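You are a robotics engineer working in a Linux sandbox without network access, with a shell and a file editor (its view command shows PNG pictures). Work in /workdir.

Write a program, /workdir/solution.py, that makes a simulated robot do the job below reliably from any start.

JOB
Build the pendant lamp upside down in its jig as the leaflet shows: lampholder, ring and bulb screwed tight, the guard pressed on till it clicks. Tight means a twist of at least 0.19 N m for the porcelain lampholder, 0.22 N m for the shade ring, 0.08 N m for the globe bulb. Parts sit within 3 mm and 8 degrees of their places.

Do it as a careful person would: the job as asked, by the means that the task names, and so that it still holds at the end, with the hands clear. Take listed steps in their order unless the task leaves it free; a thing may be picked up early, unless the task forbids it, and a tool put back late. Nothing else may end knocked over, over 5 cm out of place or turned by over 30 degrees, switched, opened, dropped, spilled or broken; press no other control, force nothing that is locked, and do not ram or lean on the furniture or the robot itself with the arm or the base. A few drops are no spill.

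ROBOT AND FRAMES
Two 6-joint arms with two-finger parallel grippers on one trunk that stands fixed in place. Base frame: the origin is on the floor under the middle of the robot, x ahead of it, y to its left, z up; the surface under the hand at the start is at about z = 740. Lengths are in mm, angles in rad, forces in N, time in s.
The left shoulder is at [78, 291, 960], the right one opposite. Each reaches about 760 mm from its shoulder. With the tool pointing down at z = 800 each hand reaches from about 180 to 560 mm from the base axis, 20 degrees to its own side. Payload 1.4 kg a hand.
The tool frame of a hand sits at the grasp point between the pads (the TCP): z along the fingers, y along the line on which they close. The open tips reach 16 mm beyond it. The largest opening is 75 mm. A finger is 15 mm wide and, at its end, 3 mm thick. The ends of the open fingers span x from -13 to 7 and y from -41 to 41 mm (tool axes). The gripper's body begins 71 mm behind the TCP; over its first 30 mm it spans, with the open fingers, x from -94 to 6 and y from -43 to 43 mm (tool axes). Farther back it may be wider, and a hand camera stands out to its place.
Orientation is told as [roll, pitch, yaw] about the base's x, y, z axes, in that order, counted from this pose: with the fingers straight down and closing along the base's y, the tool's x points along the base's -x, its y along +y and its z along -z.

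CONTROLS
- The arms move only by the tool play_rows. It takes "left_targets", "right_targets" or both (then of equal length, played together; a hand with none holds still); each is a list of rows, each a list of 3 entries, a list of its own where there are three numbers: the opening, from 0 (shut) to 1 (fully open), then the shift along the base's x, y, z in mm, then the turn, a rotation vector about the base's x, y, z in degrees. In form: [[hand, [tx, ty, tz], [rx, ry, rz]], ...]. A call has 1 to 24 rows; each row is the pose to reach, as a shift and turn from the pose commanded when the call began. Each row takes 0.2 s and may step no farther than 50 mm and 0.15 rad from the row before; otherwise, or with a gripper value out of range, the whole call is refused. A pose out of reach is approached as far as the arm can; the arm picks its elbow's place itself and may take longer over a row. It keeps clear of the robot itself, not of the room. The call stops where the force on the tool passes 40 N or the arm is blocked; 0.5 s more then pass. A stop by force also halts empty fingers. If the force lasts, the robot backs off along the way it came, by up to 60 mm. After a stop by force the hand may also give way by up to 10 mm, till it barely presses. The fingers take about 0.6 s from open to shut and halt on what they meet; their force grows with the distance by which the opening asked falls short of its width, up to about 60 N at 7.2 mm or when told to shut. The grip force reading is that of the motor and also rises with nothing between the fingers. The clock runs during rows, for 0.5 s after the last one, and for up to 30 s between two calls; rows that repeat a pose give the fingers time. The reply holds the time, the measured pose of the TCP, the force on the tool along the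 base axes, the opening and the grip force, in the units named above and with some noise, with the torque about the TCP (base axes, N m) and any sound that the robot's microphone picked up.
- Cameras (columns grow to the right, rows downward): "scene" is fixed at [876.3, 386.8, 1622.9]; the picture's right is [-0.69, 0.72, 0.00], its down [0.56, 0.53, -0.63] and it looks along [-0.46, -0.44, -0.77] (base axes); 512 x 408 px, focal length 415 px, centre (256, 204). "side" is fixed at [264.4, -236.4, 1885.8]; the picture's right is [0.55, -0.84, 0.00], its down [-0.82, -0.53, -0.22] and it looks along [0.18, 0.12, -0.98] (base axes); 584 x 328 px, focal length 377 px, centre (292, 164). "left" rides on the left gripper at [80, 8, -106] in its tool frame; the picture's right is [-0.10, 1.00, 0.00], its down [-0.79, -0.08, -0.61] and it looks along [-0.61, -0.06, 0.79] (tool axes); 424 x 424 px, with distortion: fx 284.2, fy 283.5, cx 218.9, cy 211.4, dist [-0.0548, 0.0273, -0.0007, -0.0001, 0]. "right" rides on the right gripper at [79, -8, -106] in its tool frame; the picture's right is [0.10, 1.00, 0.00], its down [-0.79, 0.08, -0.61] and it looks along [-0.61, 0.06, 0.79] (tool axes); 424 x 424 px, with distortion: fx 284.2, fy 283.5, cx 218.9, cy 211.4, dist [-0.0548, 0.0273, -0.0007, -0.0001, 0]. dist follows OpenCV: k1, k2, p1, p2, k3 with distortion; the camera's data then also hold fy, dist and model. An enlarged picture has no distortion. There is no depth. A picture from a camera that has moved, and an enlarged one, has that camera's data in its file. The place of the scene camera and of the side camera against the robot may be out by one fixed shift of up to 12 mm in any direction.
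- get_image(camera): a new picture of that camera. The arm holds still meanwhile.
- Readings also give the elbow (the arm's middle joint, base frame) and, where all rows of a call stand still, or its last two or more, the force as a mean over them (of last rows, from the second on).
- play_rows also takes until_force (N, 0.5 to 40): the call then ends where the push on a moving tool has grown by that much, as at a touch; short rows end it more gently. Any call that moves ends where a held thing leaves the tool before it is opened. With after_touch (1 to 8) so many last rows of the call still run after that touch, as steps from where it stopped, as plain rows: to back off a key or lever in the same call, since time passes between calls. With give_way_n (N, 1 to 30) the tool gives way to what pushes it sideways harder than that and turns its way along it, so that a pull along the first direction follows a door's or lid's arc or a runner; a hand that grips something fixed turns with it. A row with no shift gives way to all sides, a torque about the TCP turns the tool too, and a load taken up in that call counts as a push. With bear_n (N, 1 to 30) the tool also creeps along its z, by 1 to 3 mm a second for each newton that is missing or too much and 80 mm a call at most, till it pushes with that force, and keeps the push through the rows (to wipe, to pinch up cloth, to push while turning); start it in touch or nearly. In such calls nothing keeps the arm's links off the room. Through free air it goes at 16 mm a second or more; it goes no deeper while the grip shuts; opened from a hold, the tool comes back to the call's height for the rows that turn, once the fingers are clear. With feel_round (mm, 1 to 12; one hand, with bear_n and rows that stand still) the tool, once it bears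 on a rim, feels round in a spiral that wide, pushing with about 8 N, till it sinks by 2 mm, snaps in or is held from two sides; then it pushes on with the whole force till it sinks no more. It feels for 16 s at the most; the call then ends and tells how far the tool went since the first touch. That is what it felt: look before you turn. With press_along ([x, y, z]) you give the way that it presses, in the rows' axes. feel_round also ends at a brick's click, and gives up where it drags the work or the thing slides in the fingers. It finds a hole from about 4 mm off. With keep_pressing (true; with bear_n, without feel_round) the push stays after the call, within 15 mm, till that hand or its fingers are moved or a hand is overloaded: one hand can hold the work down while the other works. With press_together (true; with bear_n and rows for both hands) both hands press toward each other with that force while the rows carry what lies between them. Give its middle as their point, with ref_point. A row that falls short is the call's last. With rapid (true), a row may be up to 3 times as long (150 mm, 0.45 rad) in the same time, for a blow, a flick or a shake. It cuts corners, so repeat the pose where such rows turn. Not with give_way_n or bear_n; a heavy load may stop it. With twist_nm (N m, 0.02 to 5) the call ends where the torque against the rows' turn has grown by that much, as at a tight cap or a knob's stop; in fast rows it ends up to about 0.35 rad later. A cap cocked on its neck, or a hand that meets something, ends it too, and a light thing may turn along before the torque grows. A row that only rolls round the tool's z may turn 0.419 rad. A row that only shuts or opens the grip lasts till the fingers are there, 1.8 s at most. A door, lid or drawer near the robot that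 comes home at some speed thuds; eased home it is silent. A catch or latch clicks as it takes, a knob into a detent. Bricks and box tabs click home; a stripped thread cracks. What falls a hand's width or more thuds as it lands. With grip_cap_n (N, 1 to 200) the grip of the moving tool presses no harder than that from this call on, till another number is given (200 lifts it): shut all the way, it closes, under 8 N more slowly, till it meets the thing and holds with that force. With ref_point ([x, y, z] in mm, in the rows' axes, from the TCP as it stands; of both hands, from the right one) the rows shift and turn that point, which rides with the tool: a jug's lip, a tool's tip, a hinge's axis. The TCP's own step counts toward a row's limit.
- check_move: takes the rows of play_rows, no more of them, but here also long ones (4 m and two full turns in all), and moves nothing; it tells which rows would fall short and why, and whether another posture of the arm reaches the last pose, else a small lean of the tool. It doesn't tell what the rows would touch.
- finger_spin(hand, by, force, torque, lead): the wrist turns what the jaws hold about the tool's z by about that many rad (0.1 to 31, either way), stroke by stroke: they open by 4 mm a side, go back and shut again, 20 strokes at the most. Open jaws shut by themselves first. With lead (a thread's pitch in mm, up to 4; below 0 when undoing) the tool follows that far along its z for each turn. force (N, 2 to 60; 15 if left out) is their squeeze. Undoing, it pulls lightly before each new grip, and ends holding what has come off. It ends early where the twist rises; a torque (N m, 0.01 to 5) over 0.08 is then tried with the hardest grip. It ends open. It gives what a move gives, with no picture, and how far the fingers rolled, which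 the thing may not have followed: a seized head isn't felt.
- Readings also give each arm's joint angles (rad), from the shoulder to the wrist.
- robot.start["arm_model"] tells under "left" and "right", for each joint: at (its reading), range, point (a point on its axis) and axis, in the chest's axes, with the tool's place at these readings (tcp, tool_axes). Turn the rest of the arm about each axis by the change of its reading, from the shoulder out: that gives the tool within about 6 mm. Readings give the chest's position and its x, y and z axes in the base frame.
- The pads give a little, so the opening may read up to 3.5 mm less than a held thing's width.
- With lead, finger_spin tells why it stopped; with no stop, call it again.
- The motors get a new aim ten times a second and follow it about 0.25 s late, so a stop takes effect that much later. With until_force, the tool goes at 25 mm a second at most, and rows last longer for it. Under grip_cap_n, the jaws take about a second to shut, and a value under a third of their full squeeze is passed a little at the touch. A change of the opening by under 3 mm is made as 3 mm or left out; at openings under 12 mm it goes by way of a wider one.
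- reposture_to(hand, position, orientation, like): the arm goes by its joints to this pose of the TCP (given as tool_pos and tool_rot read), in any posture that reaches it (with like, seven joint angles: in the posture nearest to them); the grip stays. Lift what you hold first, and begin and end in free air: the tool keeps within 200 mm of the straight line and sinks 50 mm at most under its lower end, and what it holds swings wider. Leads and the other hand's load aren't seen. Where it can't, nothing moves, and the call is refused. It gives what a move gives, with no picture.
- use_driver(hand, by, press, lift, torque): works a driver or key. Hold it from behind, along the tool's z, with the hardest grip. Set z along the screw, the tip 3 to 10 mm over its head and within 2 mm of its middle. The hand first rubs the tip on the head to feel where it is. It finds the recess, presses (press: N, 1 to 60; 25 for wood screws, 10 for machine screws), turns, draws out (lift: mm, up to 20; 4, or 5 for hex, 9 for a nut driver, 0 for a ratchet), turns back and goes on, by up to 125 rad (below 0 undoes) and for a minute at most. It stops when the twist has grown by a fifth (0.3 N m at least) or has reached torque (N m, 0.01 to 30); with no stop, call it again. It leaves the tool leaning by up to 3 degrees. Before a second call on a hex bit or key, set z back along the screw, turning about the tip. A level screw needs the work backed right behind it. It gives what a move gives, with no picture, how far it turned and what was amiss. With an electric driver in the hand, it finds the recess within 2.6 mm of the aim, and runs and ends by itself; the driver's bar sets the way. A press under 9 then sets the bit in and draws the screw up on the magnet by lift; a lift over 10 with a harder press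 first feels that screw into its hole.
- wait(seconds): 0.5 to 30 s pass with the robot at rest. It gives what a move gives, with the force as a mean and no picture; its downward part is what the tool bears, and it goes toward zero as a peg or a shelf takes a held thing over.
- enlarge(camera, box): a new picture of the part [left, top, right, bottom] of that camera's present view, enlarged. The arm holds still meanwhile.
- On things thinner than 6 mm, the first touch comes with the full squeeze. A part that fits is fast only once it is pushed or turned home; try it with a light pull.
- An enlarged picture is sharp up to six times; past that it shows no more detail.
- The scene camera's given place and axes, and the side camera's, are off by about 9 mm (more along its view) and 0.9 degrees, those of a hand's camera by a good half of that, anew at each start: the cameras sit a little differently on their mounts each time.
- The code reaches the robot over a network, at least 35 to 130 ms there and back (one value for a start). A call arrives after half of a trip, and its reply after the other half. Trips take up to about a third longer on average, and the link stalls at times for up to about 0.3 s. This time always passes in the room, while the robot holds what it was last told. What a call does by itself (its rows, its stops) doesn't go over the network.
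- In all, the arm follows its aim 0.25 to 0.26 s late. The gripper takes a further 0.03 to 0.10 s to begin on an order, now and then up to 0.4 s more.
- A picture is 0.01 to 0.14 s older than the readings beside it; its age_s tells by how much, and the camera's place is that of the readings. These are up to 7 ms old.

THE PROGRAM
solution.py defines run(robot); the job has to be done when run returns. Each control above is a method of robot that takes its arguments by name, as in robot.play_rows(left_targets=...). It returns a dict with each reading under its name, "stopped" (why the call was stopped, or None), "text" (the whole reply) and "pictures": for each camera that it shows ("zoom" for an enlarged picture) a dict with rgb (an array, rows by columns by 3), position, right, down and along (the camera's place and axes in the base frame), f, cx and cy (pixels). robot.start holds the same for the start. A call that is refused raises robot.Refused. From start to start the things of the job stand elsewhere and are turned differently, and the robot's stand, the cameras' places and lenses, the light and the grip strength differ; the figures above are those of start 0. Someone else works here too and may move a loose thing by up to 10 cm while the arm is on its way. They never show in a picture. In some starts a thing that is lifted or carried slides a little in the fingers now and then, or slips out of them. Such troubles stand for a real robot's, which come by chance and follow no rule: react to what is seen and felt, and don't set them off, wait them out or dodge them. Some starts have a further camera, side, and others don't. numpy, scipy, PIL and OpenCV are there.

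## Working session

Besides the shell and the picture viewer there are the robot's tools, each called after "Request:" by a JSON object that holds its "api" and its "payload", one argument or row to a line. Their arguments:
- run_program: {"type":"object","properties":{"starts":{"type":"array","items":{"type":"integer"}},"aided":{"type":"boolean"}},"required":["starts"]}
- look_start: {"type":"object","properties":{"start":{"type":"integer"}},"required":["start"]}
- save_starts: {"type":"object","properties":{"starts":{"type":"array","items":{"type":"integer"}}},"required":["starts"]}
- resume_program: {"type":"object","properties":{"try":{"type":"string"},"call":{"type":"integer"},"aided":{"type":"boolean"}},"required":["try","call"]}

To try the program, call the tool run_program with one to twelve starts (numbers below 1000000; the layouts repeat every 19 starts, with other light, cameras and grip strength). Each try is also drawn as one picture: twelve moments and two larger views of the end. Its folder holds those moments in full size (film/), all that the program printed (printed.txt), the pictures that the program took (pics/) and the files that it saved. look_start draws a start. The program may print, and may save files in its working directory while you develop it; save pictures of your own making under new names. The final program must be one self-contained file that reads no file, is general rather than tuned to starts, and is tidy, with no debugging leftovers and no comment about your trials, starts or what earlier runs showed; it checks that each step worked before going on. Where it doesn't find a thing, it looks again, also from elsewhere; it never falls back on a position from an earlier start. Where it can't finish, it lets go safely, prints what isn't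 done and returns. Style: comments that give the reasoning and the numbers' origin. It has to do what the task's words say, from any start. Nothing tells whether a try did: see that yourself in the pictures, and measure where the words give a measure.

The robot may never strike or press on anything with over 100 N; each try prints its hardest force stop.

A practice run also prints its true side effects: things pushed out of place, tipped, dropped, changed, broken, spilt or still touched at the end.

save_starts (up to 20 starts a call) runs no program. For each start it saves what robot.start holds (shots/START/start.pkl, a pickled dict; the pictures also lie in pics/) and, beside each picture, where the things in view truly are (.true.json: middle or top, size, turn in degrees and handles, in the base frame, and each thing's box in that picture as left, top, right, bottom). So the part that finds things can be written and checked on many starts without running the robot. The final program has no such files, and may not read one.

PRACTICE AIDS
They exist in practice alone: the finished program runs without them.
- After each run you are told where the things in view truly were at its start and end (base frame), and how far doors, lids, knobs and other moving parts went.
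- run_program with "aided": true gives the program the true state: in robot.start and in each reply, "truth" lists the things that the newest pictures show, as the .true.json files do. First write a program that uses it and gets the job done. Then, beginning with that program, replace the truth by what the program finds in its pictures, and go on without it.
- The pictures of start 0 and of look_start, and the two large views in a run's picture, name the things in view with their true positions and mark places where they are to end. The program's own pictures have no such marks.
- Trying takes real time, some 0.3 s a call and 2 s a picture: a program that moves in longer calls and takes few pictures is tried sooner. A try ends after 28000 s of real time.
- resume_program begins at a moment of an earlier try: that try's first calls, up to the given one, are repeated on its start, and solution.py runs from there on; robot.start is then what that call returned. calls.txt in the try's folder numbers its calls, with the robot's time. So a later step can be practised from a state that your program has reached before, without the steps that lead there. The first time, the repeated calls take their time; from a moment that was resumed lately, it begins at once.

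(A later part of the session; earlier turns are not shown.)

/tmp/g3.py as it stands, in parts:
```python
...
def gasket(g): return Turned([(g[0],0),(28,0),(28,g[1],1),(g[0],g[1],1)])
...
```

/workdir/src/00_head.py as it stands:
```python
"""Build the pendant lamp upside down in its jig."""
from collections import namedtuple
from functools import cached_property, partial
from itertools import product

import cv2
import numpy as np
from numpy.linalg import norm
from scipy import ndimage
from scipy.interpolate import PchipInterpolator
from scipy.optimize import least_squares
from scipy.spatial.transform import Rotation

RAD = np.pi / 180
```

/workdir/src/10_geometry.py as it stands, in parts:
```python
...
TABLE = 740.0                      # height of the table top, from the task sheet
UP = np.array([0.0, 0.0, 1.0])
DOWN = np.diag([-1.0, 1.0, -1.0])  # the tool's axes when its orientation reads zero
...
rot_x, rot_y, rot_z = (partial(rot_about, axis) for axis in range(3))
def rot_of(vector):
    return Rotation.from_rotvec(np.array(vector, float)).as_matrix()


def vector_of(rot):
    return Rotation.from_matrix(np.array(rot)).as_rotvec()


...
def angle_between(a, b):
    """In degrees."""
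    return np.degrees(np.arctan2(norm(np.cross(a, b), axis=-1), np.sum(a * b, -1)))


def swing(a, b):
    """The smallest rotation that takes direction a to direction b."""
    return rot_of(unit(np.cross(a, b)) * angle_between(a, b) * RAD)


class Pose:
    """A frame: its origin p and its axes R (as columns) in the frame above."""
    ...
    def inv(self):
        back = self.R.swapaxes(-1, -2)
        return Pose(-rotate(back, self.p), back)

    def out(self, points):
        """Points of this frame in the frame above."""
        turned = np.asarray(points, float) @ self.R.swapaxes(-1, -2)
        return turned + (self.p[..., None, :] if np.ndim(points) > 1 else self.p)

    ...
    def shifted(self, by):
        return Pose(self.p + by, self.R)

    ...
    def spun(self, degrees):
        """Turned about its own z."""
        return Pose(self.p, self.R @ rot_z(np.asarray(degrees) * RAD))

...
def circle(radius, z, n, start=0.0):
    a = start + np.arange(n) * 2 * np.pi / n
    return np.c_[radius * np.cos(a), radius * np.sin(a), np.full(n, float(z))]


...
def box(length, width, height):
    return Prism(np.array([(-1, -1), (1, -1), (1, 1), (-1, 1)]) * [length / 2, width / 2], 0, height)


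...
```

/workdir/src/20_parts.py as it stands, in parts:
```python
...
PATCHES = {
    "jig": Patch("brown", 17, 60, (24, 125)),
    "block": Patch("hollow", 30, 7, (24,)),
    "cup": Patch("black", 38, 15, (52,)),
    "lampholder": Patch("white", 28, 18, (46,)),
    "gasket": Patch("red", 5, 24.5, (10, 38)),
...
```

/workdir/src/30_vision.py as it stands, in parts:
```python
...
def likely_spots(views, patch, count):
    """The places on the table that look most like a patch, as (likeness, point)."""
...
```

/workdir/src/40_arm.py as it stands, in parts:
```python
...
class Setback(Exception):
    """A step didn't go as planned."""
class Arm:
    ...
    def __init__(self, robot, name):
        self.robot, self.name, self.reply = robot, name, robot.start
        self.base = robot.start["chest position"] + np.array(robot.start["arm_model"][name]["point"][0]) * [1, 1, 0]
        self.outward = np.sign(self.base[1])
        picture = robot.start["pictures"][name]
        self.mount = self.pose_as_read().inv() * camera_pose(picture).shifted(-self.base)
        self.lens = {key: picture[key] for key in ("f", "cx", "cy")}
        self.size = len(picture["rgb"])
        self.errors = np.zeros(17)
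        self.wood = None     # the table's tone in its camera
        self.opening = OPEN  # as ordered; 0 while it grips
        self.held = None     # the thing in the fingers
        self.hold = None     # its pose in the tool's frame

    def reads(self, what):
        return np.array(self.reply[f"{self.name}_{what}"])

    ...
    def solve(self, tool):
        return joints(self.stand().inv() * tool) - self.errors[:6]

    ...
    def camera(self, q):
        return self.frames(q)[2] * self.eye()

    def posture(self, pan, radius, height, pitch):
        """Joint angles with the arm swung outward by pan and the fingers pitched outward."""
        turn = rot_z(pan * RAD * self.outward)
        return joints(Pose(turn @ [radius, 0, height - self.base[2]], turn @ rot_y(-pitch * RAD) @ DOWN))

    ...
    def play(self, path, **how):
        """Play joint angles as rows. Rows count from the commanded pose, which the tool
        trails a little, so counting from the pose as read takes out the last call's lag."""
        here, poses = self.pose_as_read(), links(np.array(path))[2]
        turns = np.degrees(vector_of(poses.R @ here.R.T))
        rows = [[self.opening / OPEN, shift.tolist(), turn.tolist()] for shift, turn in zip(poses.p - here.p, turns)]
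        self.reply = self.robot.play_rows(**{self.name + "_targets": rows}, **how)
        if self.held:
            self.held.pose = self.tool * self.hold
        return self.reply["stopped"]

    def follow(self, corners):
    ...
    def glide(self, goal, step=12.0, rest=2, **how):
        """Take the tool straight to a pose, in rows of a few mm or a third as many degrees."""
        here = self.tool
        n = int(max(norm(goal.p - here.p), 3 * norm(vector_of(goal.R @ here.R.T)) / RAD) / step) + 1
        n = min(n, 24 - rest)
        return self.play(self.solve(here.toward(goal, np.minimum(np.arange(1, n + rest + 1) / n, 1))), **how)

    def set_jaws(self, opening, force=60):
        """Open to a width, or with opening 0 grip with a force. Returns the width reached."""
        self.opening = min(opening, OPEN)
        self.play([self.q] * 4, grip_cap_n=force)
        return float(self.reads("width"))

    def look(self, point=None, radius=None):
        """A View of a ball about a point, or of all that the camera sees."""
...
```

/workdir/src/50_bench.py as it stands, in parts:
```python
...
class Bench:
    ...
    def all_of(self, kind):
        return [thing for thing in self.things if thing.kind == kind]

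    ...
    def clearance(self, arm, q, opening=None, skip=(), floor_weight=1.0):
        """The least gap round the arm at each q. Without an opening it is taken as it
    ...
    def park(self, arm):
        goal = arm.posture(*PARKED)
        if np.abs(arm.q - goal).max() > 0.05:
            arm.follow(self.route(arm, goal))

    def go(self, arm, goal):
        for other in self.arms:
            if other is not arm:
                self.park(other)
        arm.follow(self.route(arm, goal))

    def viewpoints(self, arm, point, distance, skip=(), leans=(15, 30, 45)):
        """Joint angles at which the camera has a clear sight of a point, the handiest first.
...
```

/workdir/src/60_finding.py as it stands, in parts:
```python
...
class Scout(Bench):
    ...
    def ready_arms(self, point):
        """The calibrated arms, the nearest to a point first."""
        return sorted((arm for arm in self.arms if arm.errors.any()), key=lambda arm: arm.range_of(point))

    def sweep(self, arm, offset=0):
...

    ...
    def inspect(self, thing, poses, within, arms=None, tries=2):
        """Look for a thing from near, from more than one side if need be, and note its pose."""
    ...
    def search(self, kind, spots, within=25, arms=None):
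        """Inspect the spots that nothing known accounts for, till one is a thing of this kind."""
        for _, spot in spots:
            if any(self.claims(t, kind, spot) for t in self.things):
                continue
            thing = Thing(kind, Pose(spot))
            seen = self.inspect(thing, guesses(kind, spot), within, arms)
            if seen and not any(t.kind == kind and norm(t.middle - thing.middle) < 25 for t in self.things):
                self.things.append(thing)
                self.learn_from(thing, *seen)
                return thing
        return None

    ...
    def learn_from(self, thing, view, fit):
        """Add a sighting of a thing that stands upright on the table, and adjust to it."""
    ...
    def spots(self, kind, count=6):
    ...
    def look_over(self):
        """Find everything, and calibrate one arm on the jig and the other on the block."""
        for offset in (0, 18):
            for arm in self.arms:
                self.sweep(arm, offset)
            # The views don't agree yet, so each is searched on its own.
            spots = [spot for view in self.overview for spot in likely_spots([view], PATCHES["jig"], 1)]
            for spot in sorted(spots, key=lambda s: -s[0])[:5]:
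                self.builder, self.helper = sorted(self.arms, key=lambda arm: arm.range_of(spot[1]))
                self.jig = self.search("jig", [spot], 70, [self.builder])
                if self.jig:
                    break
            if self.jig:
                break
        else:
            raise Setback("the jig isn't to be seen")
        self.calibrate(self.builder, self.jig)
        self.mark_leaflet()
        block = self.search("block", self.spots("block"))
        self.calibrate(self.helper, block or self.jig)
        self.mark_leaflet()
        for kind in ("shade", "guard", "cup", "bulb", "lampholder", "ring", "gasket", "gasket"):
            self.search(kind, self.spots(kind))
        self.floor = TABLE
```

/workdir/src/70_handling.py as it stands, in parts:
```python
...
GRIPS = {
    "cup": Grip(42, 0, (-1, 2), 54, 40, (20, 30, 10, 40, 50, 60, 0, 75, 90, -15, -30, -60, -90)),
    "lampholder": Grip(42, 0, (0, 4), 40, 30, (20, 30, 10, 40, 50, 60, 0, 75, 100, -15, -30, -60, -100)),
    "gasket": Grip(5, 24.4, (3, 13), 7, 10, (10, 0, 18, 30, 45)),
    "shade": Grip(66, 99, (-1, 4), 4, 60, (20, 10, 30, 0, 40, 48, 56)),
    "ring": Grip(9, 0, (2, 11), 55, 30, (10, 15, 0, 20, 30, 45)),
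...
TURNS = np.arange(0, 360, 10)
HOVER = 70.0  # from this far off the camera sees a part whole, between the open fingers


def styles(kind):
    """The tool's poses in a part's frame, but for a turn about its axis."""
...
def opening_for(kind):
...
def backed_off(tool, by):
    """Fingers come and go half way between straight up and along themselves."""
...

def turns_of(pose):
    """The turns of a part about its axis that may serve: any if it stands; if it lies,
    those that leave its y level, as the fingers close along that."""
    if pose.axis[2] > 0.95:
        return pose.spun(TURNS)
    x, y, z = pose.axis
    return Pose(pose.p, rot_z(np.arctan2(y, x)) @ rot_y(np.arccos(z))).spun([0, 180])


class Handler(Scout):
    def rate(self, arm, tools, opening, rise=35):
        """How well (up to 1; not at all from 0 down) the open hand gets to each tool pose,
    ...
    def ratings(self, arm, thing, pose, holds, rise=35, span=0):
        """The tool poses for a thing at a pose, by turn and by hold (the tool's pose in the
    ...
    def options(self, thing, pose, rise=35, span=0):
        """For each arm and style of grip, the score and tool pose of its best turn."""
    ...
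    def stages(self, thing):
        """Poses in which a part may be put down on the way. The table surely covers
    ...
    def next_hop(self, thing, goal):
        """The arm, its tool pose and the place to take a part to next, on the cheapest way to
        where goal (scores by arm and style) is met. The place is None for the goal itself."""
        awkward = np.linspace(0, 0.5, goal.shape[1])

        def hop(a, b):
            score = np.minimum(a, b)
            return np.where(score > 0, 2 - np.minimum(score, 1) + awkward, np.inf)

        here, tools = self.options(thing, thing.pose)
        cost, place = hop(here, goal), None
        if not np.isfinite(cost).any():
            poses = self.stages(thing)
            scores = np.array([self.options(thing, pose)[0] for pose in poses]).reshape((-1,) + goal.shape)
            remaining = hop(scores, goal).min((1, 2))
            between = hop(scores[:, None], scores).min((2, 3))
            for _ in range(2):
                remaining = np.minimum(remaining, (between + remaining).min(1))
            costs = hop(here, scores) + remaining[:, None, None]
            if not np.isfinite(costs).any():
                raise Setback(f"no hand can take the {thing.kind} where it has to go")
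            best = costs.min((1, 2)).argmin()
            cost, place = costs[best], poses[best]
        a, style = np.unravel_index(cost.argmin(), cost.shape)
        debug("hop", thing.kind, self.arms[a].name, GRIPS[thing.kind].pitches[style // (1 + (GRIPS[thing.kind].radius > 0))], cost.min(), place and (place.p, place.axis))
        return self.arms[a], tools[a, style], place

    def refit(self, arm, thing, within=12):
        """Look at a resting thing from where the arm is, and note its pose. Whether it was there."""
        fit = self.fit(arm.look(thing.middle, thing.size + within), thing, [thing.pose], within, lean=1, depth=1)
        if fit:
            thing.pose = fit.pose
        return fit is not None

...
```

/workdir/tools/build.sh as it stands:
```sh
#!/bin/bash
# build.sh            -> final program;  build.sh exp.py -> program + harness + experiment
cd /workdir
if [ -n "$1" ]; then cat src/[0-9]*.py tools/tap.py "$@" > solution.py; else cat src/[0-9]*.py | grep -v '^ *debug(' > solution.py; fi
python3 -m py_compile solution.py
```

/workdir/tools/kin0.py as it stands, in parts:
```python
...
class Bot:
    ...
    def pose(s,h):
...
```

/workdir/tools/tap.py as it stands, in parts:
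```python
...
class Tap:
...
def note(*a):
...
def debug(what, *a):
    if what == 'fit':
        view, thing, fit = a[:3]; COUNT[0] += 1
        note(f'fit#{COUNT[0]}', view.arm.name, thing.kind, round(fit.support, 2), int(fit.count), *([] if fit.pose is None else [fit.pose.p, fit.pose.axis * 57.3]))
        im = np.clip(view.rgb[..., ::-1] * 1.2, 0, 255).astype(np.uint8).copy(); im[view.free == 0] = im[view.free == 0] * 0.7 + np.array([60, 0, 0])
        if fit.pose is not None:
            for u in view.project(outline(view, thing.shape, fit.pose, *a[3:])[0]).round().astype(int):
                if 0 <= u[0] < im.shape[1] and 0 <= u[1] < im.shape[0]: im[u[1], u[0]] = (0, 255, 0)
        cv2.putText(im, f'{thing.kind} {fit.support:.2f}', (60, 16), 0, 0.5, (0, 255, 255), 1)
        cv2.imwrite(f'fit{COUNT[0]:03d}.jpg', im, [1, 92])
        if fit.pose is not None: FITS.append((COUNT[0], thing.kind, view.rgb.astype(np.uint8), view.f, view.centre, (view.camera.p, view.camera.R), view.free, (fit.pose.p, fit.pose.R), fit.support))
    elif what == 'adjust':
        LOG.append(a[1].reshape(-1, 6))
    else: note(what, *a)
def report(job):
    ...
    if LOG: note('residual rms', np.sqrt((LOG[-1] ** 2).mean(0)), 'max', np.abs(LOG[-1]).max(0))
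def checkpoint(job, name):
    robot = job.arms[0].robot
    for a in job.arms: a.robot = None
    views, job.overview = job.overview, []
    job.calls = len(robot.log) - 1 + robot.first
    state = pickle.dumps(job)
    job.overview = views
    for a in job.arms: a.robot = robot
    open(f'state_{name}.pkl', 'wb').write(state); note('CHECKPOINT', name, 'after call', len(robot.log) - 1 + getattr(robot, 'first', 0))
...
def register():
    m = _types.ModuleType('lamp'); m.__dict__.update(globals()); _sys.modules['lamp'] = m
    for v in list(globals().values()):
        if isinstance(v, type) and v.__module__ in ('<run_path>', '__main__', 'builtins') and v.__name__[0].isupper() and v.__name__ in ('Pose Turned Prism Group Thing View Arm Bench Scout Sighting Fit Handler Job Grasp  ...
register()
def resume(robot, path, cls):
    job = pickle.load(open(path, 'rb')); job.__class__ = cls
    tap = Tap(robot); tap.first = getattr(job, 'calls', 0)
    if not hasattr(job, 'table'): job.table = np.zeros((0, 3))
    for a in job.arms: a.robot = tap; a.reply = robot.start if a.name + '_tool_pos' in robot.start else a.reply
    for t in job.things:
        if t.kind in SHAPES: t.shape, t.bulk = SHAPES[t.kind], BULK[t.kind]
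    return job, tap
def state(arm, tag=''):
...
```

```bash
cd /workdir && python3 - <<'EOF'
s=open('src/40_arm.py').read()
s=s.replace('''        self.hold = None     # its pose in the tool's frame
''','''        self.hold = None     # its pose in the tool's frame
        self.gripped = 0     # the width at which the fingers took it
        self.heard = ""
''')
s=s.replace('''        if self.held:
            self.held.pose = self.tool * self.hold
        return self.reply["stopped"]
''','''        self.heard += self.reply.get("heard") or ""
        debug("play", self)
        if self.held:
            self.held.pose = self.tool * self.hold
            if self.reads("width") < 0.5 * self.gripped:
                kind, self.held = self.held.kind, None
                raise Setback(f"the {kind} has slipped out of the fingers")
        return self.reply["stopped"]
''')
open('src/40_arm.py','w').write(s)

s=open('src/60_finding.py').read()
s=s.replace('''                self.things.append(thing)
                self.learn_from(thing, *seen)
                return thing''','''                self.things.append(thing)
                if self.floor > TABLE:  # nothing has been touched yet, so it stands on the table
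                    self.learn_from(thing, *seen)
                return thing''')
s=s.replace('''        for kind in ("shade", "guard", "cup", "bulb", "lampholder", "ring", "gasket", "gasket"):
            self.search(kind, self.spots(kind))
        self.floor = TABLE
''','''        missing = ["shade", "guard", "cup", "bulb", "lampholder", "ring", "gasket", "gasket"]
        for offset in (None, 18, -10):
            if missing and offset:
                for arm in self.arms:
                    self.sweep(arm, offset)
            missing = [kind for kind in missing if not self.search(kind, self.spots(kind))]
        self.floor = TABLE

    def find(self, kind, near=None):
        """Look for a part that isn't where it was: round a point first, then everywhere."""
        for arm in self.ready_arms(near) if near is not None else ():
            for q in self.viewpoints(arm, np.r_[near[:2], TABLE + 20], 300)[:1]:
                self.go(arm, q)
                thing = self.search(kind, likely_spots([arm.look()], PATCHES[kind], 4))
                if thing:
                    return thing
        for offset in (0, 18):
            for arm in self.arms:
                self.sweep(arm, offset)
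            thing = self.search(kind, self.spots(kind))
            if thing:
                return thing
        raise Setback(f"the {kind} isn't to be seen")
''')
open('src/60_finding.py','w').write(s)

s=open('src/70_handling.py').read()
a=s.index('    def refit(self'); 
s=s[:a]+'''    def refit(self, arm, thing, within=12, lean=1, depth=1):
        """Look at a resting thing from where the arm is, and note its pose. Whether it was there."""
        fit = self.fit(arm.look(thing.middle, thing.size + within), thing, [thing.pose], within, lean, depth)
        if fit:
            thing.pose = fit.pose
        return fit is not None

    def check_hold(self, arm):
        """See how the held part sits in the fingers; it may have slid or sagged there."""
        thing, tool = arm.held, arm.tool
        view = arm.look(thing.middle, thing.size + 8)
        sags = [thing.pose.turned(rot_of(tool.R[:, 1 - (GRIPS[thing.kind].radius > 0)] * a * RAD), tool.p)
                for a in (0, -6, 6, -13, 13)]
        fit = self.fit(view, thing, sags[:1], 6, lean=5, depth=2) or self.fit(view, thing, sags, 14, lean=6, depth=5)
        if not fit:
            raise Setback(f"the {thing.kind} isn't in the fingers as it should be")
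        debug("hold", thing.kind, (arm.tool.inv() * fit.pose).out(UP * GRIPS[thing.kind].height), arm.hold.out(UP * GRIPS[thing.kind].height), arm.hold.R.T @ (arm.tool.inv() * fit.pose).axis / RAD)
        thing.pose, arm.hold = fit.pose, tool.inv() * fit.pose

    def reach_for(self, arm, thing, tool):
        """Bring the open fingers round a part, with the tool at about this pose. Returns the
        pose as corrected by looking on the way."""
        arm.opening = opening_for(thing.kind)
        self.go(arm, arm.solve(backed_off(tool, HOVER)))
        for heights in ((30,), (18, 8, 0)):
            middle, axis = thing.middle, thing.pose.axis
            if not self.refit(arm, thing) and heights[-1]:
                raise Setback(f"the {thing.kind} isn't where it was")
            tool = tool.turned(swing(axis, thing.pose.axis), middle).shifted(thing.middle - middle)
            if any(arm.glide(backed_off(tool, height), step=8) for height in heights):
                raise Setback(f"the fingers met something on their way to the {thing.kind}")
        return tool

    def grip(self, arm, thing, force):
        """Shut the fingers on a part. The pads give by up to 3.5 mm, and rubber a little more."""
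        width, expected = arm.set_jaws(0, force), GRIPS[thing.kind].width
        debug("grip", thing.kind, width, arm.reads("finger_force"))
        if not max(expected - 5, 0.3) < width < expected + 3:
            raise Setback(f"the fingers closed to {width:.0f} mm on the {thing.kind}")
        return width

    def pick_up(self, arm, thing, tool):
        self.reach_for(arm, thing, tool)
        arm.gripped = self.grip(arm, thing, GRIPS[thing.kind].force)
        arm.held, arm.hold = thing, arm.tool.inv() * thing.pose
        if arm.glide(arm.tool.shifted(UP * LIFT), step=8):
            raise Setback(f"the {thing.kind} can't be lifted")
        self.check_hold(arm)

    def bring(self, arm, pose, height, span=0):
        """Carry the held part to some height over a pose, turned as suits the arm best."""
        tools, scores = self.ratings(arm, arm.held, pose, arm.hold.inv(), height, span)
        debug("bring", scores.max(), scores.argmax())
        if scores.max() < -0.5:
            raise Setback(f"the {arm.held.kind} has shifted too far in the fingers")
        self.go(arm, arm.solve(tools[scores.argmax(), 0].shifted(UP * height)))

    def align(self, arm, pose, height, turn=0):
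        """Set the held part's axis on that of a pose, some height above it, turning it
        clockwise by some degrees on the way."""
        held = arm.held.pose
        tool = arm.tool.turned(rot_z(-turn * RAD) @ swing(held.axis, pose.axis), held.p)
        return arm.glide(tool.shifted(pose.p + UP * height - held.p), step=6)

    def bear(self, arm, force, turn=0):
        """Press the held part down with a force, turning it clockwise by some degrees."""
        tool = arm.tool.turned(rot_z(-turn * RAD), arm.held.pose.p)
        arm.glide(tool, step=4, rest=0 if turn else 6, bear_n=force, press_along=[0, 0, -1], **{"twist_nm": 0.3} if turn else {})

    def let_go(self, arm, opening):
        arm.held = None
        arm.set_jaws(opening)
        arm.glide(backed_off(arm.tool, HOVER), step=8)

    def set_down(self, arm, pose):
        self.bring(arm, pose, LIFT)
        with suppress(Setback):  # if it doesn't show well, the touch will tell where it ends
            self.check_hold(arm)
        self.align(arm, pose, 4)
        self.bear(arm, 3)
        debug("set down", arm.held.pose.p - pose.p, arm.reads("contact_force"))
        self.let_go(arm, opening_for(arm.held.kind))

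    def builder_options(self, thing, pose, rise, span, steepest):
        """As options, but for the builder alone, and with its camera looking at the part from
        the side, so that it sees the part's foot and what lies under it."""
        scores, tools = self.options(thing, pose, rise, span)
        x, _, z = styles(thing.kind).axis.T
        pitch = np.round(np.arctan2(x, -z) / RAD)
        scores[self.arms.index(self.helper)] = scores[:, (pitch < 0) | (pitch > steepest)] = 0
        return scores, tools

    def fetch(self, thing, goal):
        """Get a part into a hand, with a grip that meets a goal (as next_hop takes it)."""
        for _ in range(5):
            arm, tool, place = self.next_hop(thing, goal)
            self.pick_up(arm, thing, tool)
            if place is None:
                return
            self.set_down(arm, place)
        raise Setback(f"the {thing.kind} gets no nearer")

    def clear_hands(self):
        """After a setback: put down what is held, and get the fingers off the work."""
        for arm in self.arms:
            if arm.held:
                with suppress(Setback):
                    arm.glide(arm.tool.shifted(UP * LIFT), step=8)
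                    places = self.stages(arm.held)
                    scores = [self.ratings(arm, arm.held, place, arm.hold.inv())[1].max() for place in places]
                    self.set_down(arm, places[np.argmax(scores)])
            if not arm.opening:
                self.let_go(arm, arm.reads("width") + 22)
            elif self.clearance(arm, arm.q) < 10:
                arm.glide(backed_off(arm.tool, HOVER / 2), step=8)
'''
s=s.replace('''HOVER = 70.0  # from this far off the camera sees a part whole, between the open fingers
''','''HOVER = 70.0  # from this far off the camera sees a part whole, between the open fingers
LIFT = 35.0   # enough to draw a part out of the block
''').replace('rise=35','rise=LIFT')
s=s.replace('''    """The turns of a part about its axis that may serve: any if it stands; if it lies,
    those that leave its y level, as the fingers close along that."""
    if pose.axis[2] > 0.95:
        return pose.spun(TURNS)
    x, y, z = pose.axis
    return Pose(pose.p, rot_z(np.arctan2(y, x)) @ rot_y(np.arccos(z))).spun([0, 180])''','''    """The turns of a part about its axis that may serve: any if it stands; if it lies,
    those that leave its y level, as the fingers close along that."""
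    x, y, z = pose.axis
    if abs(z) > 0.9:
        return pose.spun(TURNS)
    return Pose(pose.p, rot_z(np.arctan2(y, x)) @ rot_y(np.arccos(z))).spun([0, 180])''')
open('src/70_handling.py','w').write(s)
s=open('src/00_head.py').read()
s=s.replace('from functools','from contextlib import suppress\nfrom functools')
open('src/00_head.py','w').write(s)

s=open('tools/tap.py').read()
s=s.replace('''    elif what == 'adjust':''','''    elif what == 'play':
        r = a[0].reply
        if r['stopped'] or r.get('heard'): note('   !', a[0].name, 'stopped:', r['stopped'], '| heard:', r.get('heard'), 'F', a[0].reads('contact_force'), 'M', a[0].reads('moment'), 'w', a[0].reads('width'))
    elif what == 'state': state(*a)
    elif what == 'checkpoint': checkpoint(*a)
    elif what == 'adjust':''')
s=s.replace('''    for a in job.arms: a.robot = tap;''','''    for a in job.arms: a.__dict__.setdefault('heard', ''); a.__dict__.setdefault('gripped', 0)
    for a in job.arms: a.robot = tap;''')
s=s.replace("Handler Job Grasp","Handler Job Step Thread Grasp")
open('tools/tap.py','w').write(s)
EOF
cat > src/80_job.py <<'EOF'

# ---------------------------------------------------------------------------
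# The job
# ---------------------------------------------------------------------------

# The leaflet's steps. The heights are those of a part's foot over the table: in the
# finished lamp, where it first meets what is under it, and where the fingers leave it.
# steepest is the largest pitch of the fingers that still shows the foot; guide is what
# the part is aimed at.
Step = namedtuple("Step", "kind seat entry release steepest guide")
STEPS = (
    Step("cup", 22, 42, 22, 60, "jig"),
    Step("lampholder", 66, 82, 73, 60, "cup"),
    Step("gasket", 87, 124, 123, 30, "lampholder"),
    Step("shade", 95.5, 124, 95.5, 30, "lampholder"),
    Step("gasket", 98, 124, 123, 30, "lampholder"),
    Step("ring", 105.5, 124, 114, 30, "lampholder"),
    Step("bulb", 100, 124, 111, 55, "lampholder"),
    Step("guard", 162.5, 170.5, 166, 50, "shade"),
)

# Pitch (mm), grip (N) and the twist to stop at (N m). That is nearly twice what the task
# asks, as the joints' friction blurs the reading by about 0.1 N m.
Thread = namedtuple("Thread", "pitch grip twist")
THREADS = {"lampholder": Thread(1.7, 60, 0.35), "ring": Thread(2.3, 60, 0.4), "bulb": Thread(3.6, 20, 0.2)}

# Where to aim (mm off the axis) after a part has landed on an edge.
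AIMS = np.vstack([np.zeros((2, 3)), circle(2.5, 0, 5)[[0, 2, 4, 1, 3]]])


class Job(Handler):
    def __init__(self, robot):
        super().__init__(robot)
        self.built = []   # the parts that are in place
        self.axis = None  # the point on the table under the lamp

    def over_axis(self, height):
        return Pose(self.axis + UP * height)

    def sight(self, guide):
        """How far off its known place the guide shows from where the builder is now. Aiming
        by that takes out what is left of the arm's errors in this posture."""
        known, top = guide.pose, UP * guide.shape.height
        self.refit(self.builder, guide, 6)
        shift, guide.pose = guide.pose.out(top) - known.out(top), known
        debug("sight", guide.kind, shift)
        return shift

    def put_on(self, thing, step):
        """Fetch a part, lower it into its place and leave it there."""
        arm, place = self.builder, self.over_axis(step.release)
        entry, span = step.entry - step.release, {"cup": 70, "lampholder": 20}.get(step.kind, 0)
        self.fetch(thing, self.builder_options(thing, place.shifted(UP * 2), entry + LIFT, span, step.steepest)[0])
        self.bring(arm, place.shifted(UP * 2), entry + LIFT, span)
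        self.check_hold(arm)
        guide = next(t for t in self.built + [self.jig] if t.kind == step.guide)
        arm.heard = ""
        for aim in AIMS:
            self.align(arm, place, entry + 24)
            aimed = place.shifted(self.sight(guide) + aim)
            self.align(arm, aimed, entry + 15)
            self.check_hold(arm)
            if self.lower(arm, aimed, entry):
                break
            arm.glide(arm.tool.shifted(UP * (place.p[2] + entry + LIFT - thing.pose.p[2])), step=8)
            self.check_hold(arm)
            self.bring(arm, place.shifted(UP * 2), entry + LIFT, span)
        else:
            raise Setback(f"the {step.kind} doesn't go into its place")
        if step.kind == "guard":
            self.press_home(arm)
        self.let_go(arm, opening_for(step.kind))

    def lower(self, arm, place, entry):
        """Lower the held part from 15 mm over its entry to a place. Whether it got there.

        Steps of about 7 mm are long enough to overcome the joints' friction, and short
        enough to press with no more than about 20 N if the part lands on an edge.
        """
        thing = arm.held
        if thing.kind == "cup":
            for height in (entry + 9, entry + 3):
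                self.align(arm, place, height)
            # The hexagon fits once in 60 degrees.
            for _ in range(8):
                self.bear(arm, 5, turn=9)
                debug("state", arm, f"turn {thing.pose.p - place.p}")
                if thing.pose.p[2] < place.p[2] + entry / 2:
                    self.bear(arm, 8)
                    break
        else:
            for height in np.linspace(entry + 15, 0, round((entry + 15) / 7) + 1)[1:]:
                # Turning keeps the holder's close-fitting spigot from sticking.
                self.align(arm, place, height, turn=10 * (thing.kind == "lampholder" and height < entry))
                debug("state", arm, f"h{height:.0f} {thing.pose.p - place.p}")
                if thing.pose.p[2] > place.p[2] + height + 4.5:
                    break
        with suppress(Setback):  # in its place much of it may be hidden
            self.check_hold(arm)
        debug("lowered", thing.pose.p - place.p, thing.pose.axis / RAD)
        return thing.pose.p[2] < place.p[2] + 4.5 and angle_between(thing.pose.axis, UP) < 8

    def press_home(self, arm):
        """Press the guard harder and harder till it clicks, which may take 25 N."""
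        for force in (4, 10, 14, 18, 21, 24, 27, 30, 30):
            self.bear(arm, force)
            debug("state", arm, f"f{force}")
            if "snap" in arm.heard or "click" in arm.heard:
                return
        raise Setback("the guard doesn't click")

    def push_down(self, gasket, step):
        """A gasket may cling to the barrel. Two fingertips, 3 mm clear of the barrel on
        either side, push it to 2 mm under its seat."""
        arm, opening = self.builder, 46
        gasket.pose = self.over_axis(step.seat)
        pitches = np.array([12, 18, 6, 25]) * RAD
        tools = gasket.pose.spun(TURNS)[:, None] * Pose(UP * 7, rot_y(-pitches) @ DOWN) * Pose([-6, 0, -16])
        scores = self.rate(arm, tools.shifted(UP * 3), opening)
        tool = tools[np.unravel_index((scores - pitches / 4).argmax(), scores.shape)]
        arm.opening, top = opening, step.entry - step.seat + 16
        self.go(arm, arm.solve(tool.shifted(UP * (top + 10))))
        tool = tool.shifted(self.sight(self.all_of("lampholder")[0]))
        for height in np.linspace(top, -2, round(top / 7) + 1):
            stopped = arm.glide(tool.shifted(UP * height))
            debug("state", arm, f"push{height:.0f} {arm.tool.p - tool.p}")
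            if stopped:
                break
        arm.glide(tool.shifted(UP * HOVER), step=8)

    def screw(self, thing, step):
        """Turn a part clockwise, stroke by stroke, till it is tight.

        The fingers stay pitched and swing round the lamp's axis, since the arm doesn't
        reach far enough to stand straight over it.
        """
        arm, thread, seat = self.builder, THREADS[step.kind], self.over_axis(step.seat)
        for span in (120, 90, 60, 30):
            scores, tools = self.builder_options(thing, seat, 8, span, step.steepest)
            if scores.max() > 0.25:
                break
        if scores.max() <= 0:
            raise Setback(f"the hand can't turn the {step.kind}")
        tool = tools[np.unravel_index((scores - awkwardness(scores) * (scores > 0) - (scores <= 0)).argmax(), scores.shape)]
        arm.opening = opening_for(step.kind)
        self.go(arm, arm.solve(backed_off(tool, HOVER)))
        for height in (30, 18, 8):
            arm.glide(backed_off(tool, height), step=8)
        debug("screw", step.kind, span, scores.max(), angle_between(tool.axis, -UP))
        total, was_stopped = 0, False
        while total < 6 * 360:  # the longest thread takes three turns
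            arm.glide(tool, step=8)
            self.grip(arm, thing, thread.grip)
            start, stopped = arm.tool, False
            # The stop comes 0.3 s late, so the rows are slow.
            for angles in np.array_split(np.full(round(span / 2.5), 2.5), np.ceil(span / 60)):
                angles = np.cumsum(angles)
                path = arm.tool.turned(rot_z(-angles * RAD), seat.p).shifted(np.outer(angles / 360, -UP * thread.pitch))
                stopped = arm.play(arm.solve(path), twist_nm=thread.twist) or arm.reads("moment")[2] > thread.twist
                debug("state", arm, f"{-vector_of(arm.tool.R @ start.R.T)[2] / RAD:.0f}d")
                if stopped:
                    break
            turned = -vector_of(arm.tool.R @ start.R.T)[2] / RAD
            total += max(turned, 20)
            # One stop may be a knock or friction. It is tight if, taken afresh, it stops at once.
            if stopped and was_stopped and turned < 20:
                return self.let_go(arm, opening_for(step.kind))
            was_stopped = stopped
            arm.set_jaws(opening_for(step.kind))
            arm.play(arm.solve(tool.turned(rot_z(-np.linspace(turned, 0, int(abs(turned) / 6) + 2)[1:] * RAD), seat.p)))
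        raise Setback(f"the {step.kind} doesn't get tight")

    def look_on_lamp(self, thing, heights):
        """Whether a part shows near the lamp's axis at one of some heights; notes its pose."""
        poses = [self.over_axis(height) for height in heights]
        view = self.builder.look(poses[0].out(UP * thing.shape.height / 2), thing.size + 12)
        fit = self.fit(view, thing, poses, 8, lean=4, depth=3)
        if fit:
            thing.pose = fit.pose
        return fit or self.inspect(thing, poses, 12, [self.builder], tries=3)

    def is_within(self, thing, low, high, lean):
        """Whether a part stands on the lamp's axis between two heights. Beside the task's
        3 mm this allows 1 mm for the camera."""
        off = thing.pose.p - self.axis
        return norm(off[:2]) < 4 + lean / 4 and low - 4 < off[2] < high + 4 and angle_between(thing.pose.axis, UP) < lean

    def relocate(self, thing, step):
        """Find a part after a setback."""
        near = thing.middle
        if norm((near - self.axis)[:2]) < 40 and self.look_on_lamp(thing, (step.seat, step.release, step.entry)):
            return thing
        self.things.remove(thing)
        return self.find(step.kind, near)

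    def complete(self, step):
        thing = next((t for t in self.all_of(step.kind) if t not in self.built), None)
        for attempt in range(7):
            try:
                if thing not in self.things:
                    thing = self.find(step.kind)
                elif attempt:
                    thing = self.relocate(thing, step)
                if step.kind in ("cup", "guard") or not self.is_within(thing, step.seat, step.release, 12):
                    self.put_on(thing, step)
                    debug("checkpoint", self, f"{len(self.built)}_{attempt}_on")
                    if step.kind in THREADS and not (self.look_on_lamp(thing, (step.release - 2,))
                                                     and self.is_within(thing, step.seat, step.release, 12)):
                        raise Setback(f"the {step.kind} doesn't stand on its thread")
                if step.kind in THREADS:
                    self.screw(thing, step)
                if step.kind == "gasket":
                    self.push_down(thing, step)
                if not (self.look_on_lamp(thing, (step.seat,)) and self.is_within(thing, step.seat, step.seat, 6)):
                    raise Setback(f"the {step.kind} isn't on its seat")
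                debug("SEATED", step.kind, thing.pose.p - self.axis - UP * step.seat, thing.pose.axis / RAD)
                thing.pose = self.over_axis(step.seat)
                self.built.append(thing)
                debug("checkpoint", self, f"{len(self.built)}_built")
                return
            except Setback as setback:
                print(f"Setback: {setback}.")
                debug("SETBACK", setback)
                self.clear_hands()
        raise Setback(f"the {step.kind} couldn't be fitted")

    def build(self):
        if self.axis is None:
            self.look_over()
            self.axis = self.jig.pose.p
            debug("checkpoint", self, "0_built")
        for step in STEPS[len(self.built):]:
            self.complete(step)

    def withdraw(self):
        for arm in self.arms:
            with suppress(Setback):
                self.park(arm)


def run(robot):
    job = Job(robot)
    try:
        job.build()
        print("The lamp is built.")
    except (Setback, robot.Refused) as trouble:
        print(f"Giving up: {trouble}. Not done:", ", ".join(step.kind for step in STEPS[len(job.built):]))
        job.clear_hands()
    job.withdraw()
EOF
python3 - <<'EOF'
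s=open('/workdir/src/70_handling.py').read()
s=s.replace('''        awkward = np.linspace(0, 0.5, goal.shape[1])

        def hop(a, b):
            score = np.minimum(a, b)
            return np.where(score > 0, 2 - np.minimum(score, 1) + awkward, np.inf)

        here, tools''','''        def hop(a, b):
            return cost_of(np.minimum(a, b))

        here, tools''')
s=s.replace('''def turns_of(pose):''','''def cost_of(scores):
    """What a move costs, given its scores by style: more if it is cramped or its style unhandy."""
    return np.where(scores > 0, 2 - np.minimum(scores, 1) + np.linspace(0, 0.5, scores.shape[-1]), np.inf)


def turns_of(pose):''')
open('/workdir/src/70_handling.py','w').write(s)
s=open('/workdir/src/80_job.py').read()
s=s.replace("(scores - awkwardness(scores) * (scores > 0) - (scores <= 0)).argmax()","cost_of(scores).argmin()")
open('/workdir/src/80_job.py','w').write(s)
EOF
cat > exp/full.py <<'EOF'
final_run = run
_init = Job.__init__
def _keep(self, robot): _init(self, robot); JOBS.append(self)
JOBS = []; Job.__init__ = _keep
@guarded
def run(robot, box):
    tap = Tap(robot); box.append(tap); np.set_printoptions(precision=1)
    try: final_run(tap)
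    finally: report(JOBS[0])
EOF
tools/build.sh exp/full.py && echo ok
```

```text
ok
```

Request:
{"api": "run_program", "payload": {
  "starts": [0,1]
}}

```text
start 0: the program ran to its end; ended at 1134 s after 497 calls; force stops 0; side effects: none; picture: runs/031_start0/film.png
truly, at the start (base frame, mm): socket cup middle [639.0, -94.0, 770.0], turned 78.0 degrees; shade gasket middle [409.0, -232.0, 744.0], turned 119.0 degrees; dome shade middle [618.0, 181.0, 777.0], turned 174.0 degrees; shade gasket middle [363.0, -524.0, 744.0], turned -69.0 degrees; porcelain lampholder middle [445.0, 287.0, 769.0], turned 33.0 degrees; shade ring middle [354.0, -641.0, 747.0], turned -98.0 degrees; globe bulb middle [464.0, -32.0, 759.0], turned 37.0 degrees; wire guard middle [533.0, -555.0, 771.0], turned -175.0 degrees; parts block middle [355.0, 30.0, 755.0], turned -90.0 degrees
truly, at the end (base frame, mm): socket cup middle [510.0, -220.0, 792.0], turned 25.0 degrees; shade gasket middle [509.0, -220.0, 831.0], turned 163.0 degrees; dome shade middle [509.0, -220.0, 873.0], turned 168.0 degrees; shade gasket middle [510.0, -221.0, 842.0], turned -74.0 degrees; porcelain lampholder middle [510.0, -220.0, 835.0], turned -97.0 degrees; shade ring middle [510.0, -220.0, 853.0], turned -95.0 degrees; globe bulb middle [491.0, 111.0, 759.0], turned 41.0 degrees; wire guard middle [533.0, -555.0, 771.0], turned -175.0 degrees; oak floor sample middle [350.0, 820.0, 748.0], turned -98.0 degrees
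Setback: the right arm has no clear way.
Setback: the right arm has no clear way.
Setback: the right arm has no clear way.
Setback: the right arm has no clear way.
Setback: the right arm has no clear way.
Setback: the right arm has no clear way.
Setback: the right arm has no clear way.
Giving up: the bulb couldn't be fitted. Not done: bulb, guard

start 1: the program ran to its end; ended at 1104 s after 499 calls; force stops 2, the hardest at 40 N; side effects: none; picture: runs/031_start1/film.png
truly, at the start (base frame, mm): socket cup middle [365.0, -221.0, 766.0], turned 130.0 degrees; shade gasket middle [512.0, -408.0, 744.0], turned -77.0 degrees; dome shade middle [602.0, 58.0, 777.0], turned 12.0 degrees; shade gasket middle [441.0, -219.0, 744.0], turned 62.0 degrees; porcelain lampholder middle [417.0, 157.0, 769.0], turned 41.0 degrees; shade ring middle [394.0, -568.0, 747.0], turned -100.0 degrees; globe bulb middle [526.0, -162.0, 759.0], turned 136.0 degrees; wire guard middle [580.0, -587.0, 771.0], turned -170.0 degrees; parts block middle [405.0, -20.0, 755.0], turned -90.0 degrees
truly, at the end (base frame, mm): socket cup middle [560.0, -270.0, 792.0], turned -35.0 degrees; shade gasket middle [561.0, -270.0, 842.0], turned -79.0 degrees; dome shade middle [560.0, -270.0, 873.0], turned 4.0 degrees; shade gasket middle [560.0, -270.0, 831.0], turned 53.0 degrees; porcelain lampholder middle [560.0, -270.0, 835.0], turned -131.0 degrees; shade ring middle [560.0, -270.0, 853.0], turned -112.0 degrees; globe bulb middle [526.0, -162.0, 759.0], turned 136.0 degrees; wire guard middle [580.0, -587.0, 771.0], turned -170.0 degrees
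Setback: the right arm was held up on its way.
Setback: the right arm was held up on its way.
Setback: the fingers closed to 0 mm on the ring.
Setback: no hand can take the bulb where it has to go.
Setback: no hand can take the bulb where it has to go.
Setback: no hand can take the bulb where it has to go.
Setback: no hand can take the bulb where it has to go.
Setback: no hand can take the bulb where it has to go.
Setback: no hand can take the bulb where it has to go.
Setback: no hand can take the bulb where it has to go.
Giving up: the bulb couldn't be fitted. Not done: bulb, guard
```

```bash
cd /workdir; ls runs | tail -2; for r in runs/031_start0 runs/031_start1; do echo == $r; sed -n '/0_built/,$p' $r/dbg.txt | grep -v '^fit#\|^[0-9-]*d t\|^h[0-9]\|^push\|^turn\|^hold\|^grip\|^bring' | cut -c1-220; done
```

```text
031_start0
031_start1
== runs/031_start0
CHECKPOINT 0_built after call 113
hop cup right 40 1.125 None
sight jig [0.1 1.3 0.1]
   ! right stopped: stopped in row 7 (right hand): the torque grew by the amount asked; the commanded pose is now the measured one | heard: None F [-2.3 -1.1  3. ] M [ 0.4 -0.6  0.6] w 52.4
lowered [-0.4 -1.  -1.1] [ 0.8  1.1 57.3]
CHECKPOINT 0_0_on after call 142
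SEATED cup [0.2 2.7 0.5] [-0.1  0.2 57.3]
CHECKPOINT 1_built after call 143
hop lampholder right 60 1.7085513688079916 None
sight cup [-0.1  0.8 -0.8]
lowered [-0.3  2.   0.5] [ 0.5 -0.8 57.3]
CHECKPOINT 1_0_on after call 166
screw lampholder 120 1.0 29.999999999999996
   ! right stopped: stopped in row 8 (right hand): the torque grew by the amount asked; the commanded pose is now the measured one | heard: None F [-1.7 -1.1 -0.8] M [0.  0.  0.1] w 39.1
   ! right stopped: stopped in row 2 (right hand): the torque grew by the amount asked; the commanded pose is now the measured one | heard: None F [-3.6 -0.4  0.2] M [ 0. -0.  0.] w 38.4
SEATED lampholder [ 1.5 -1.1  1.4] [-0.1 -0.6 57.3]
CHECKPOINT 2_built after call 237
hop gasket right 18 1.2222222222222223 None
sight lampholder [0.4 0.8 1.2]
lowered [0.3 0.3 0.7] [ 0.2  0.1 57.3]
CHECKPOINT 2_0_on after call 259
sight lampholder [0.5 1.6 1.6]
SEATED gasket [-0.1  0.1  1.6] [-0.5  0.2 57.3]
CHECKPOINT 3_built after call 272
hop shade left 20 2.254746447450313 (array([594.,  36., 740.]), array([0., 0., 1.]))
set down [-1.   1.2 -2.3] [ 5.7 -3.1  3.3]
hop shade right 30 1.2312396538715267 None
sight lampholder [0. 0. 0.]
lowered [0.4 0.3 0.6] [-0.2 -0.1 57.3]
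CHECKPOINT 3_0_on after call 318
SEATED shade [-0.   1.3 -0.3] [ 0.2 -0.4 57.3]
CHECKPOINT 4_built after call 319
hop gasket right 18 1.2222222222222223 None
sight lampholder [0.8 0.2 1.1]
lowered [ 0.3 -0.  -1.3] [ 0.1  0.2 57.3]
CHECKPOINT 4_0_on after call 341
sight lampholder [0.5 1.4 1.1]
SEATED gasket [0.3 0.3 0.7] [-0.5  0.  57.3]
CHECKPOINT 5_built after call 352
hop ring right 15 1.168164703569378 None
sight lampholder [0.9 0.9 0.8]
lowered [ 0.3 -0.1  0.9] [-0.2  0.  57.3]
CHECKPOINT 5_0_on after call 376
screw ring 120 1.0 29.999999999999996
   ! right stopped: stopped in row 7 (right hand): the torque grew by the amount asked; the commanded pose is now the measured one | heard: None F [-0.2 -0.4  0.4] M [0.1 0.  0. ] w 54.6
   ! right stopped: stopped in row 3 (right hand): the torque grew by the amount asked; the commanded pose is now the measured one | heard: None F [-4.2 -0.4 -0.4] M [ 0.1 -0.1  0. ] w 53.0
SEATED ring [ 2.   0.6 -0.8] [ 0.1  0.4 57.3]
CHECKPOINT 6_built after call 446
hop bulb left 110 3.7788431800055284 (array([486. , 150.3, 753. ]), array([-0. , -1. ,  0.2]))
set down [ 1.1 -1.1 -2.8] [-3.8  1.8  4.2]
hop bulb right -30 2.4975931800055284 (array([ 407.9, -366.1,  753. ]), array([-0.7, -0.7,  0.2]))
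SETBACK the right arm has no clear way
hop bulb right -30 2.4975931800055284 (array([ 407.9, -366.1,  753. ]), array([-0.7, -0.7,  0.2]))
SETBACK the right arm has no clear way
hop bulb right -30 2.4975931800055284 (array([ 407.9, -366.1,  753. ]), array([-0.7, -0.7,  0.2]))
SETBACK the right arm has no clear way
hop bulb right -30 2.4975931800055284 (array([ 407.9, -366.1,  753. ]), array([-0.7, -0.7,  0.2]))
SETBACK the right arm has no clear way
hop bulb right -30 2.4975931800055284 (array([ 407.9, -366.1,  753. ]), array([-0.7, -0.7,  0.2]))
SETBACK the right arm has no clear way
hop bulb right -30 2.4975931800055284 (array([ 407.9, -366.1,  753. ]), array([-0.7, -0.7,  0.2]))
SETBACK the right arm has no clear way
hop bulb right -30 2.4975931800055284 (array([ 407.9, -366.1,  753. ]), array([-0.7, -0.7,  0.2]))
SETBACK the right arm has no clear way
left dq [-0.1  0.9  0.4  0.1  0.3  1.4] B [ 0.2 -1.6  1. ] [ 0.3 -0.6] cam [0.6 0.4 1.8] [-0.7 -0.  -0. ]
right dq [ 0.   0.6 -0.   1.3  0.8 -2.7] B [-0.2  1.6 -4.7] [-0.  -0.7] cam [ 0.9 -2.3  2.9] [ 0.1  0.2 -0. ]
  jig [ 504.4 -223.3  760.5] [0. 0. 1.]
  block [350.3  28.3 755. ] [0. 0. 1.]
  leaflet [ 833.1 -217.4  880. ] [0. 0. 1.]
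  shade [ 504.4 -223.3  873. ] [0. 0. 1.]
  guard [ 528.  -560.   771.5] [0. 0. 1.]
  cup [ 504.4 -223.3  792. ] [0. 0. 1.]
  lampholder [ 504.4 -223.3  835. ] [0. 0. 1.]
  ring [ 504.4 -223.3  853. ] [0. 0. 1.]
  gasket [ 504.4 -223.3  830.5] [0. 0. 1.]
  gasket [ 504.4 -223.3  841.5] [0. 0. 1.]
  bulb [489.9 108.3 756.5] [-0.  -1.   0.2]
residual rms [1.2 0.9 0.9 0.6 0.6 0.4] max [3.3 3.5 2.4 1.5 2.  0.8]
== runs/031_start1
CHECKPOINT 0_built after call 114
hop cup right -30 2.4166666666666665 (array([ 378., -468.,  740.]), array([0., 0., 1.]))
set down [3.2 1.6 0.5] [-1.9  1.9  4.3]
hop cup right 20 1.0 None
sight jig [-0.3  1.9  0.3]
lowered [-0.7  0.7 -1.5] [ 0.3  0.5 57.3]
CHECKPOINT 0_0_on after call 158
SEATED cup [-0.3  2.6  0.7] [-0.1  0.3 57.3]
CHECKPOINT 1_built after call 159
hop lampholder right 50 1.3071897328177993 None
sight cup [ 0.1  1.4 -0.2]
lowered [ 0.9  1.3 -1. ] [ 0.  -0.7 57.3]
CHECKPOINT 1_0_on after call 183
screw lampholder 120 1.0 40.0
   ! right stopped: stopped in row 8 (right hand): the torque grew by the amount asked; the commanded pose is now the measured one | heard: None F [-5.9  1.1 -0.7] M [ 0.  -0.1  0. ] w 39.1
   ! right stopped: stopped in row 3 (right hand): the torque grew by the amount asked; the commanded pose is now the measured one | heard: None F [-6.   1.  -1.7] M [ 0.1 -0.1  0. ] w 38.8
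SEATED lampholder [ 0.3 -0.7  0.9] [-0.3 -0.5 57.3]
CHECKPOINT 2_built after call 254
hop gasket right 30 1.3333333333333333 None
sight lampholder [-0.9  2.5  1.1]
lowered [ 0.3  0.3 -1.4] [-0.7 -0.2 57.3]
CHECKPOINT 2_0_on after call 275
sight lampholder [3.8 3.2 2.9]
   ! right stopped: stopped in row 1 (right hand): the force on the tool passed its limit at 40 N (the readings are from after the stop); the commanded pose is now the measured one | heard: None F [-34.1  -3.  -13.2] M [
SETBACK the right arm was held up on its way
   ! right stopped: stopped in row 2 (right hand): the force on the tool passed its limit at 40 N (the readings are from after the stop); the commanded pose is now the measured one | heard: None F [-3.3 -0.8 -0.2] M [ 0.
SETBACK the right arm was held up on its way
sight lampholder [1.5 2.5 2.1]
SEATED gasket [4.9 2.3 3.8] [-0.7  0.3 57.3]
CHECKPOINT 3_built after call 307
hop shade right 30 1.77880703392831 None
sight lampholder [0. 0. 0.]
lowered [-0.8  0.5  0.1] [ 0.   0.2 57.3]
CHECKPOINT 3_0_on after call 332
SEATED shade [-0.   1.3  0.2] [ 0.1 -0.2 57.3]
CHECKPOINT 4_built after call 333
hop gasket right 30 1.3333333333333333 None
sight lampholder [-0.3  0.3  0.8]
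lowered [-0.9  0.1 -1. ] [-0.2 -0.  57.3]
CHECKPOINT 4_0_on after call 354
sight lampholder [-0.4  2.2  0.8]
SEATED gasket [0.9 0.7 0.2] [-0.5  0.1 57.3]
CHECKPOINT 5_built after call 365
hop ring right 20 1.3 None
SETBACK the fingers closed to 0 mm on the ring
hop ring right 20 1.3 None
sight lampholder [-0.6 -0.3  0.8]
lowered [ 0.8 -0.2  1.8] [-0.5 -0.1 57.3]
CHECKPOINT 5_1_on after call 403
screw ring 120 0.6850124464036123 29.999999999999993
   ! right stopped: stopped in row 4 (right hand): the torque grew by the amount asked; the commanded pose is now the measured one | heard: None F [-3.4  0.6 -0.5] M [0.  0.  0.1] w 53.2
   ! right stopped: stopped in row 4 (right hand): the torque grew by the amount asked; the commanded pose is now the measured one | heard: None F [-5.2 -0.6 -2. ] M [ 0.  -0.1 -0. ] w 53.2
SEATED ring [ 1.   0.6 -0.9] [ 0.4  0.5 57.3]
CHECKPOINT 6_built after call 473
SETBACK no hand can take the bulb where it has to go
SETBACK no hand can take the bulb where it has to go
SETBACK no hand can take the bulb where it has to go
SETBACK no hand can take the bulb where it has to go
SETBACK no hand can take the bulb where it has to go
SETBACK no hand can take the bulb where it has to go
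SETBACK no hand can take the bulb where it has to go
left dq [-0.7  0.5 -0.4 -0.2 -0.9  1.6] B [-5.4  1.7  0.8] [ 0.4 -0.2] cam [-0.8 -1.9 -6.3] [ 0.3 -0.1  0.1]
right dq [-0.1  0.5 -0.4  3.3 -0.2  1. ] B [ 5.4 -1.7 -4.2] [ 0.  -0.1] cam [-2.6  0.5  1.6] [ 0.3 -0.1  0.2]
  jig [ 555.1 -272.   760.5] [0. 0. 1.]
  block [399.8 -18.7 755. ] [0. 0. 1.]
  leaflet [ 866.6 -208.2  880. ] [0. 0. 1.]
  shade [ 555.1 -272.   873. ] [0. 0. 1.]
  guard [ 575.  -589.2  771.5] [0. 0. 1.]
  cup [ 555.1 -272.   792. ] [0. 0. 1.]
  lampholder [ 555.1 -272.   835. ] [0. 0. 1.]
  gasket [ 555.1 -272.   830.5] [0. 0. 1.]
  gasket [ 555.1 -272.   841.5] [0. 0. 1.]
  ring [ 555.1 -272.   853. ] [0. 0. 1.]
  bulb [ 522.5 -162.2  758.1] [1.  0.1 0.2]
residual rms [0.7 1.  0.8 0.6 0.7 0.3] max [2.  3.5 2.2 1.8 1.8 0.6]
```

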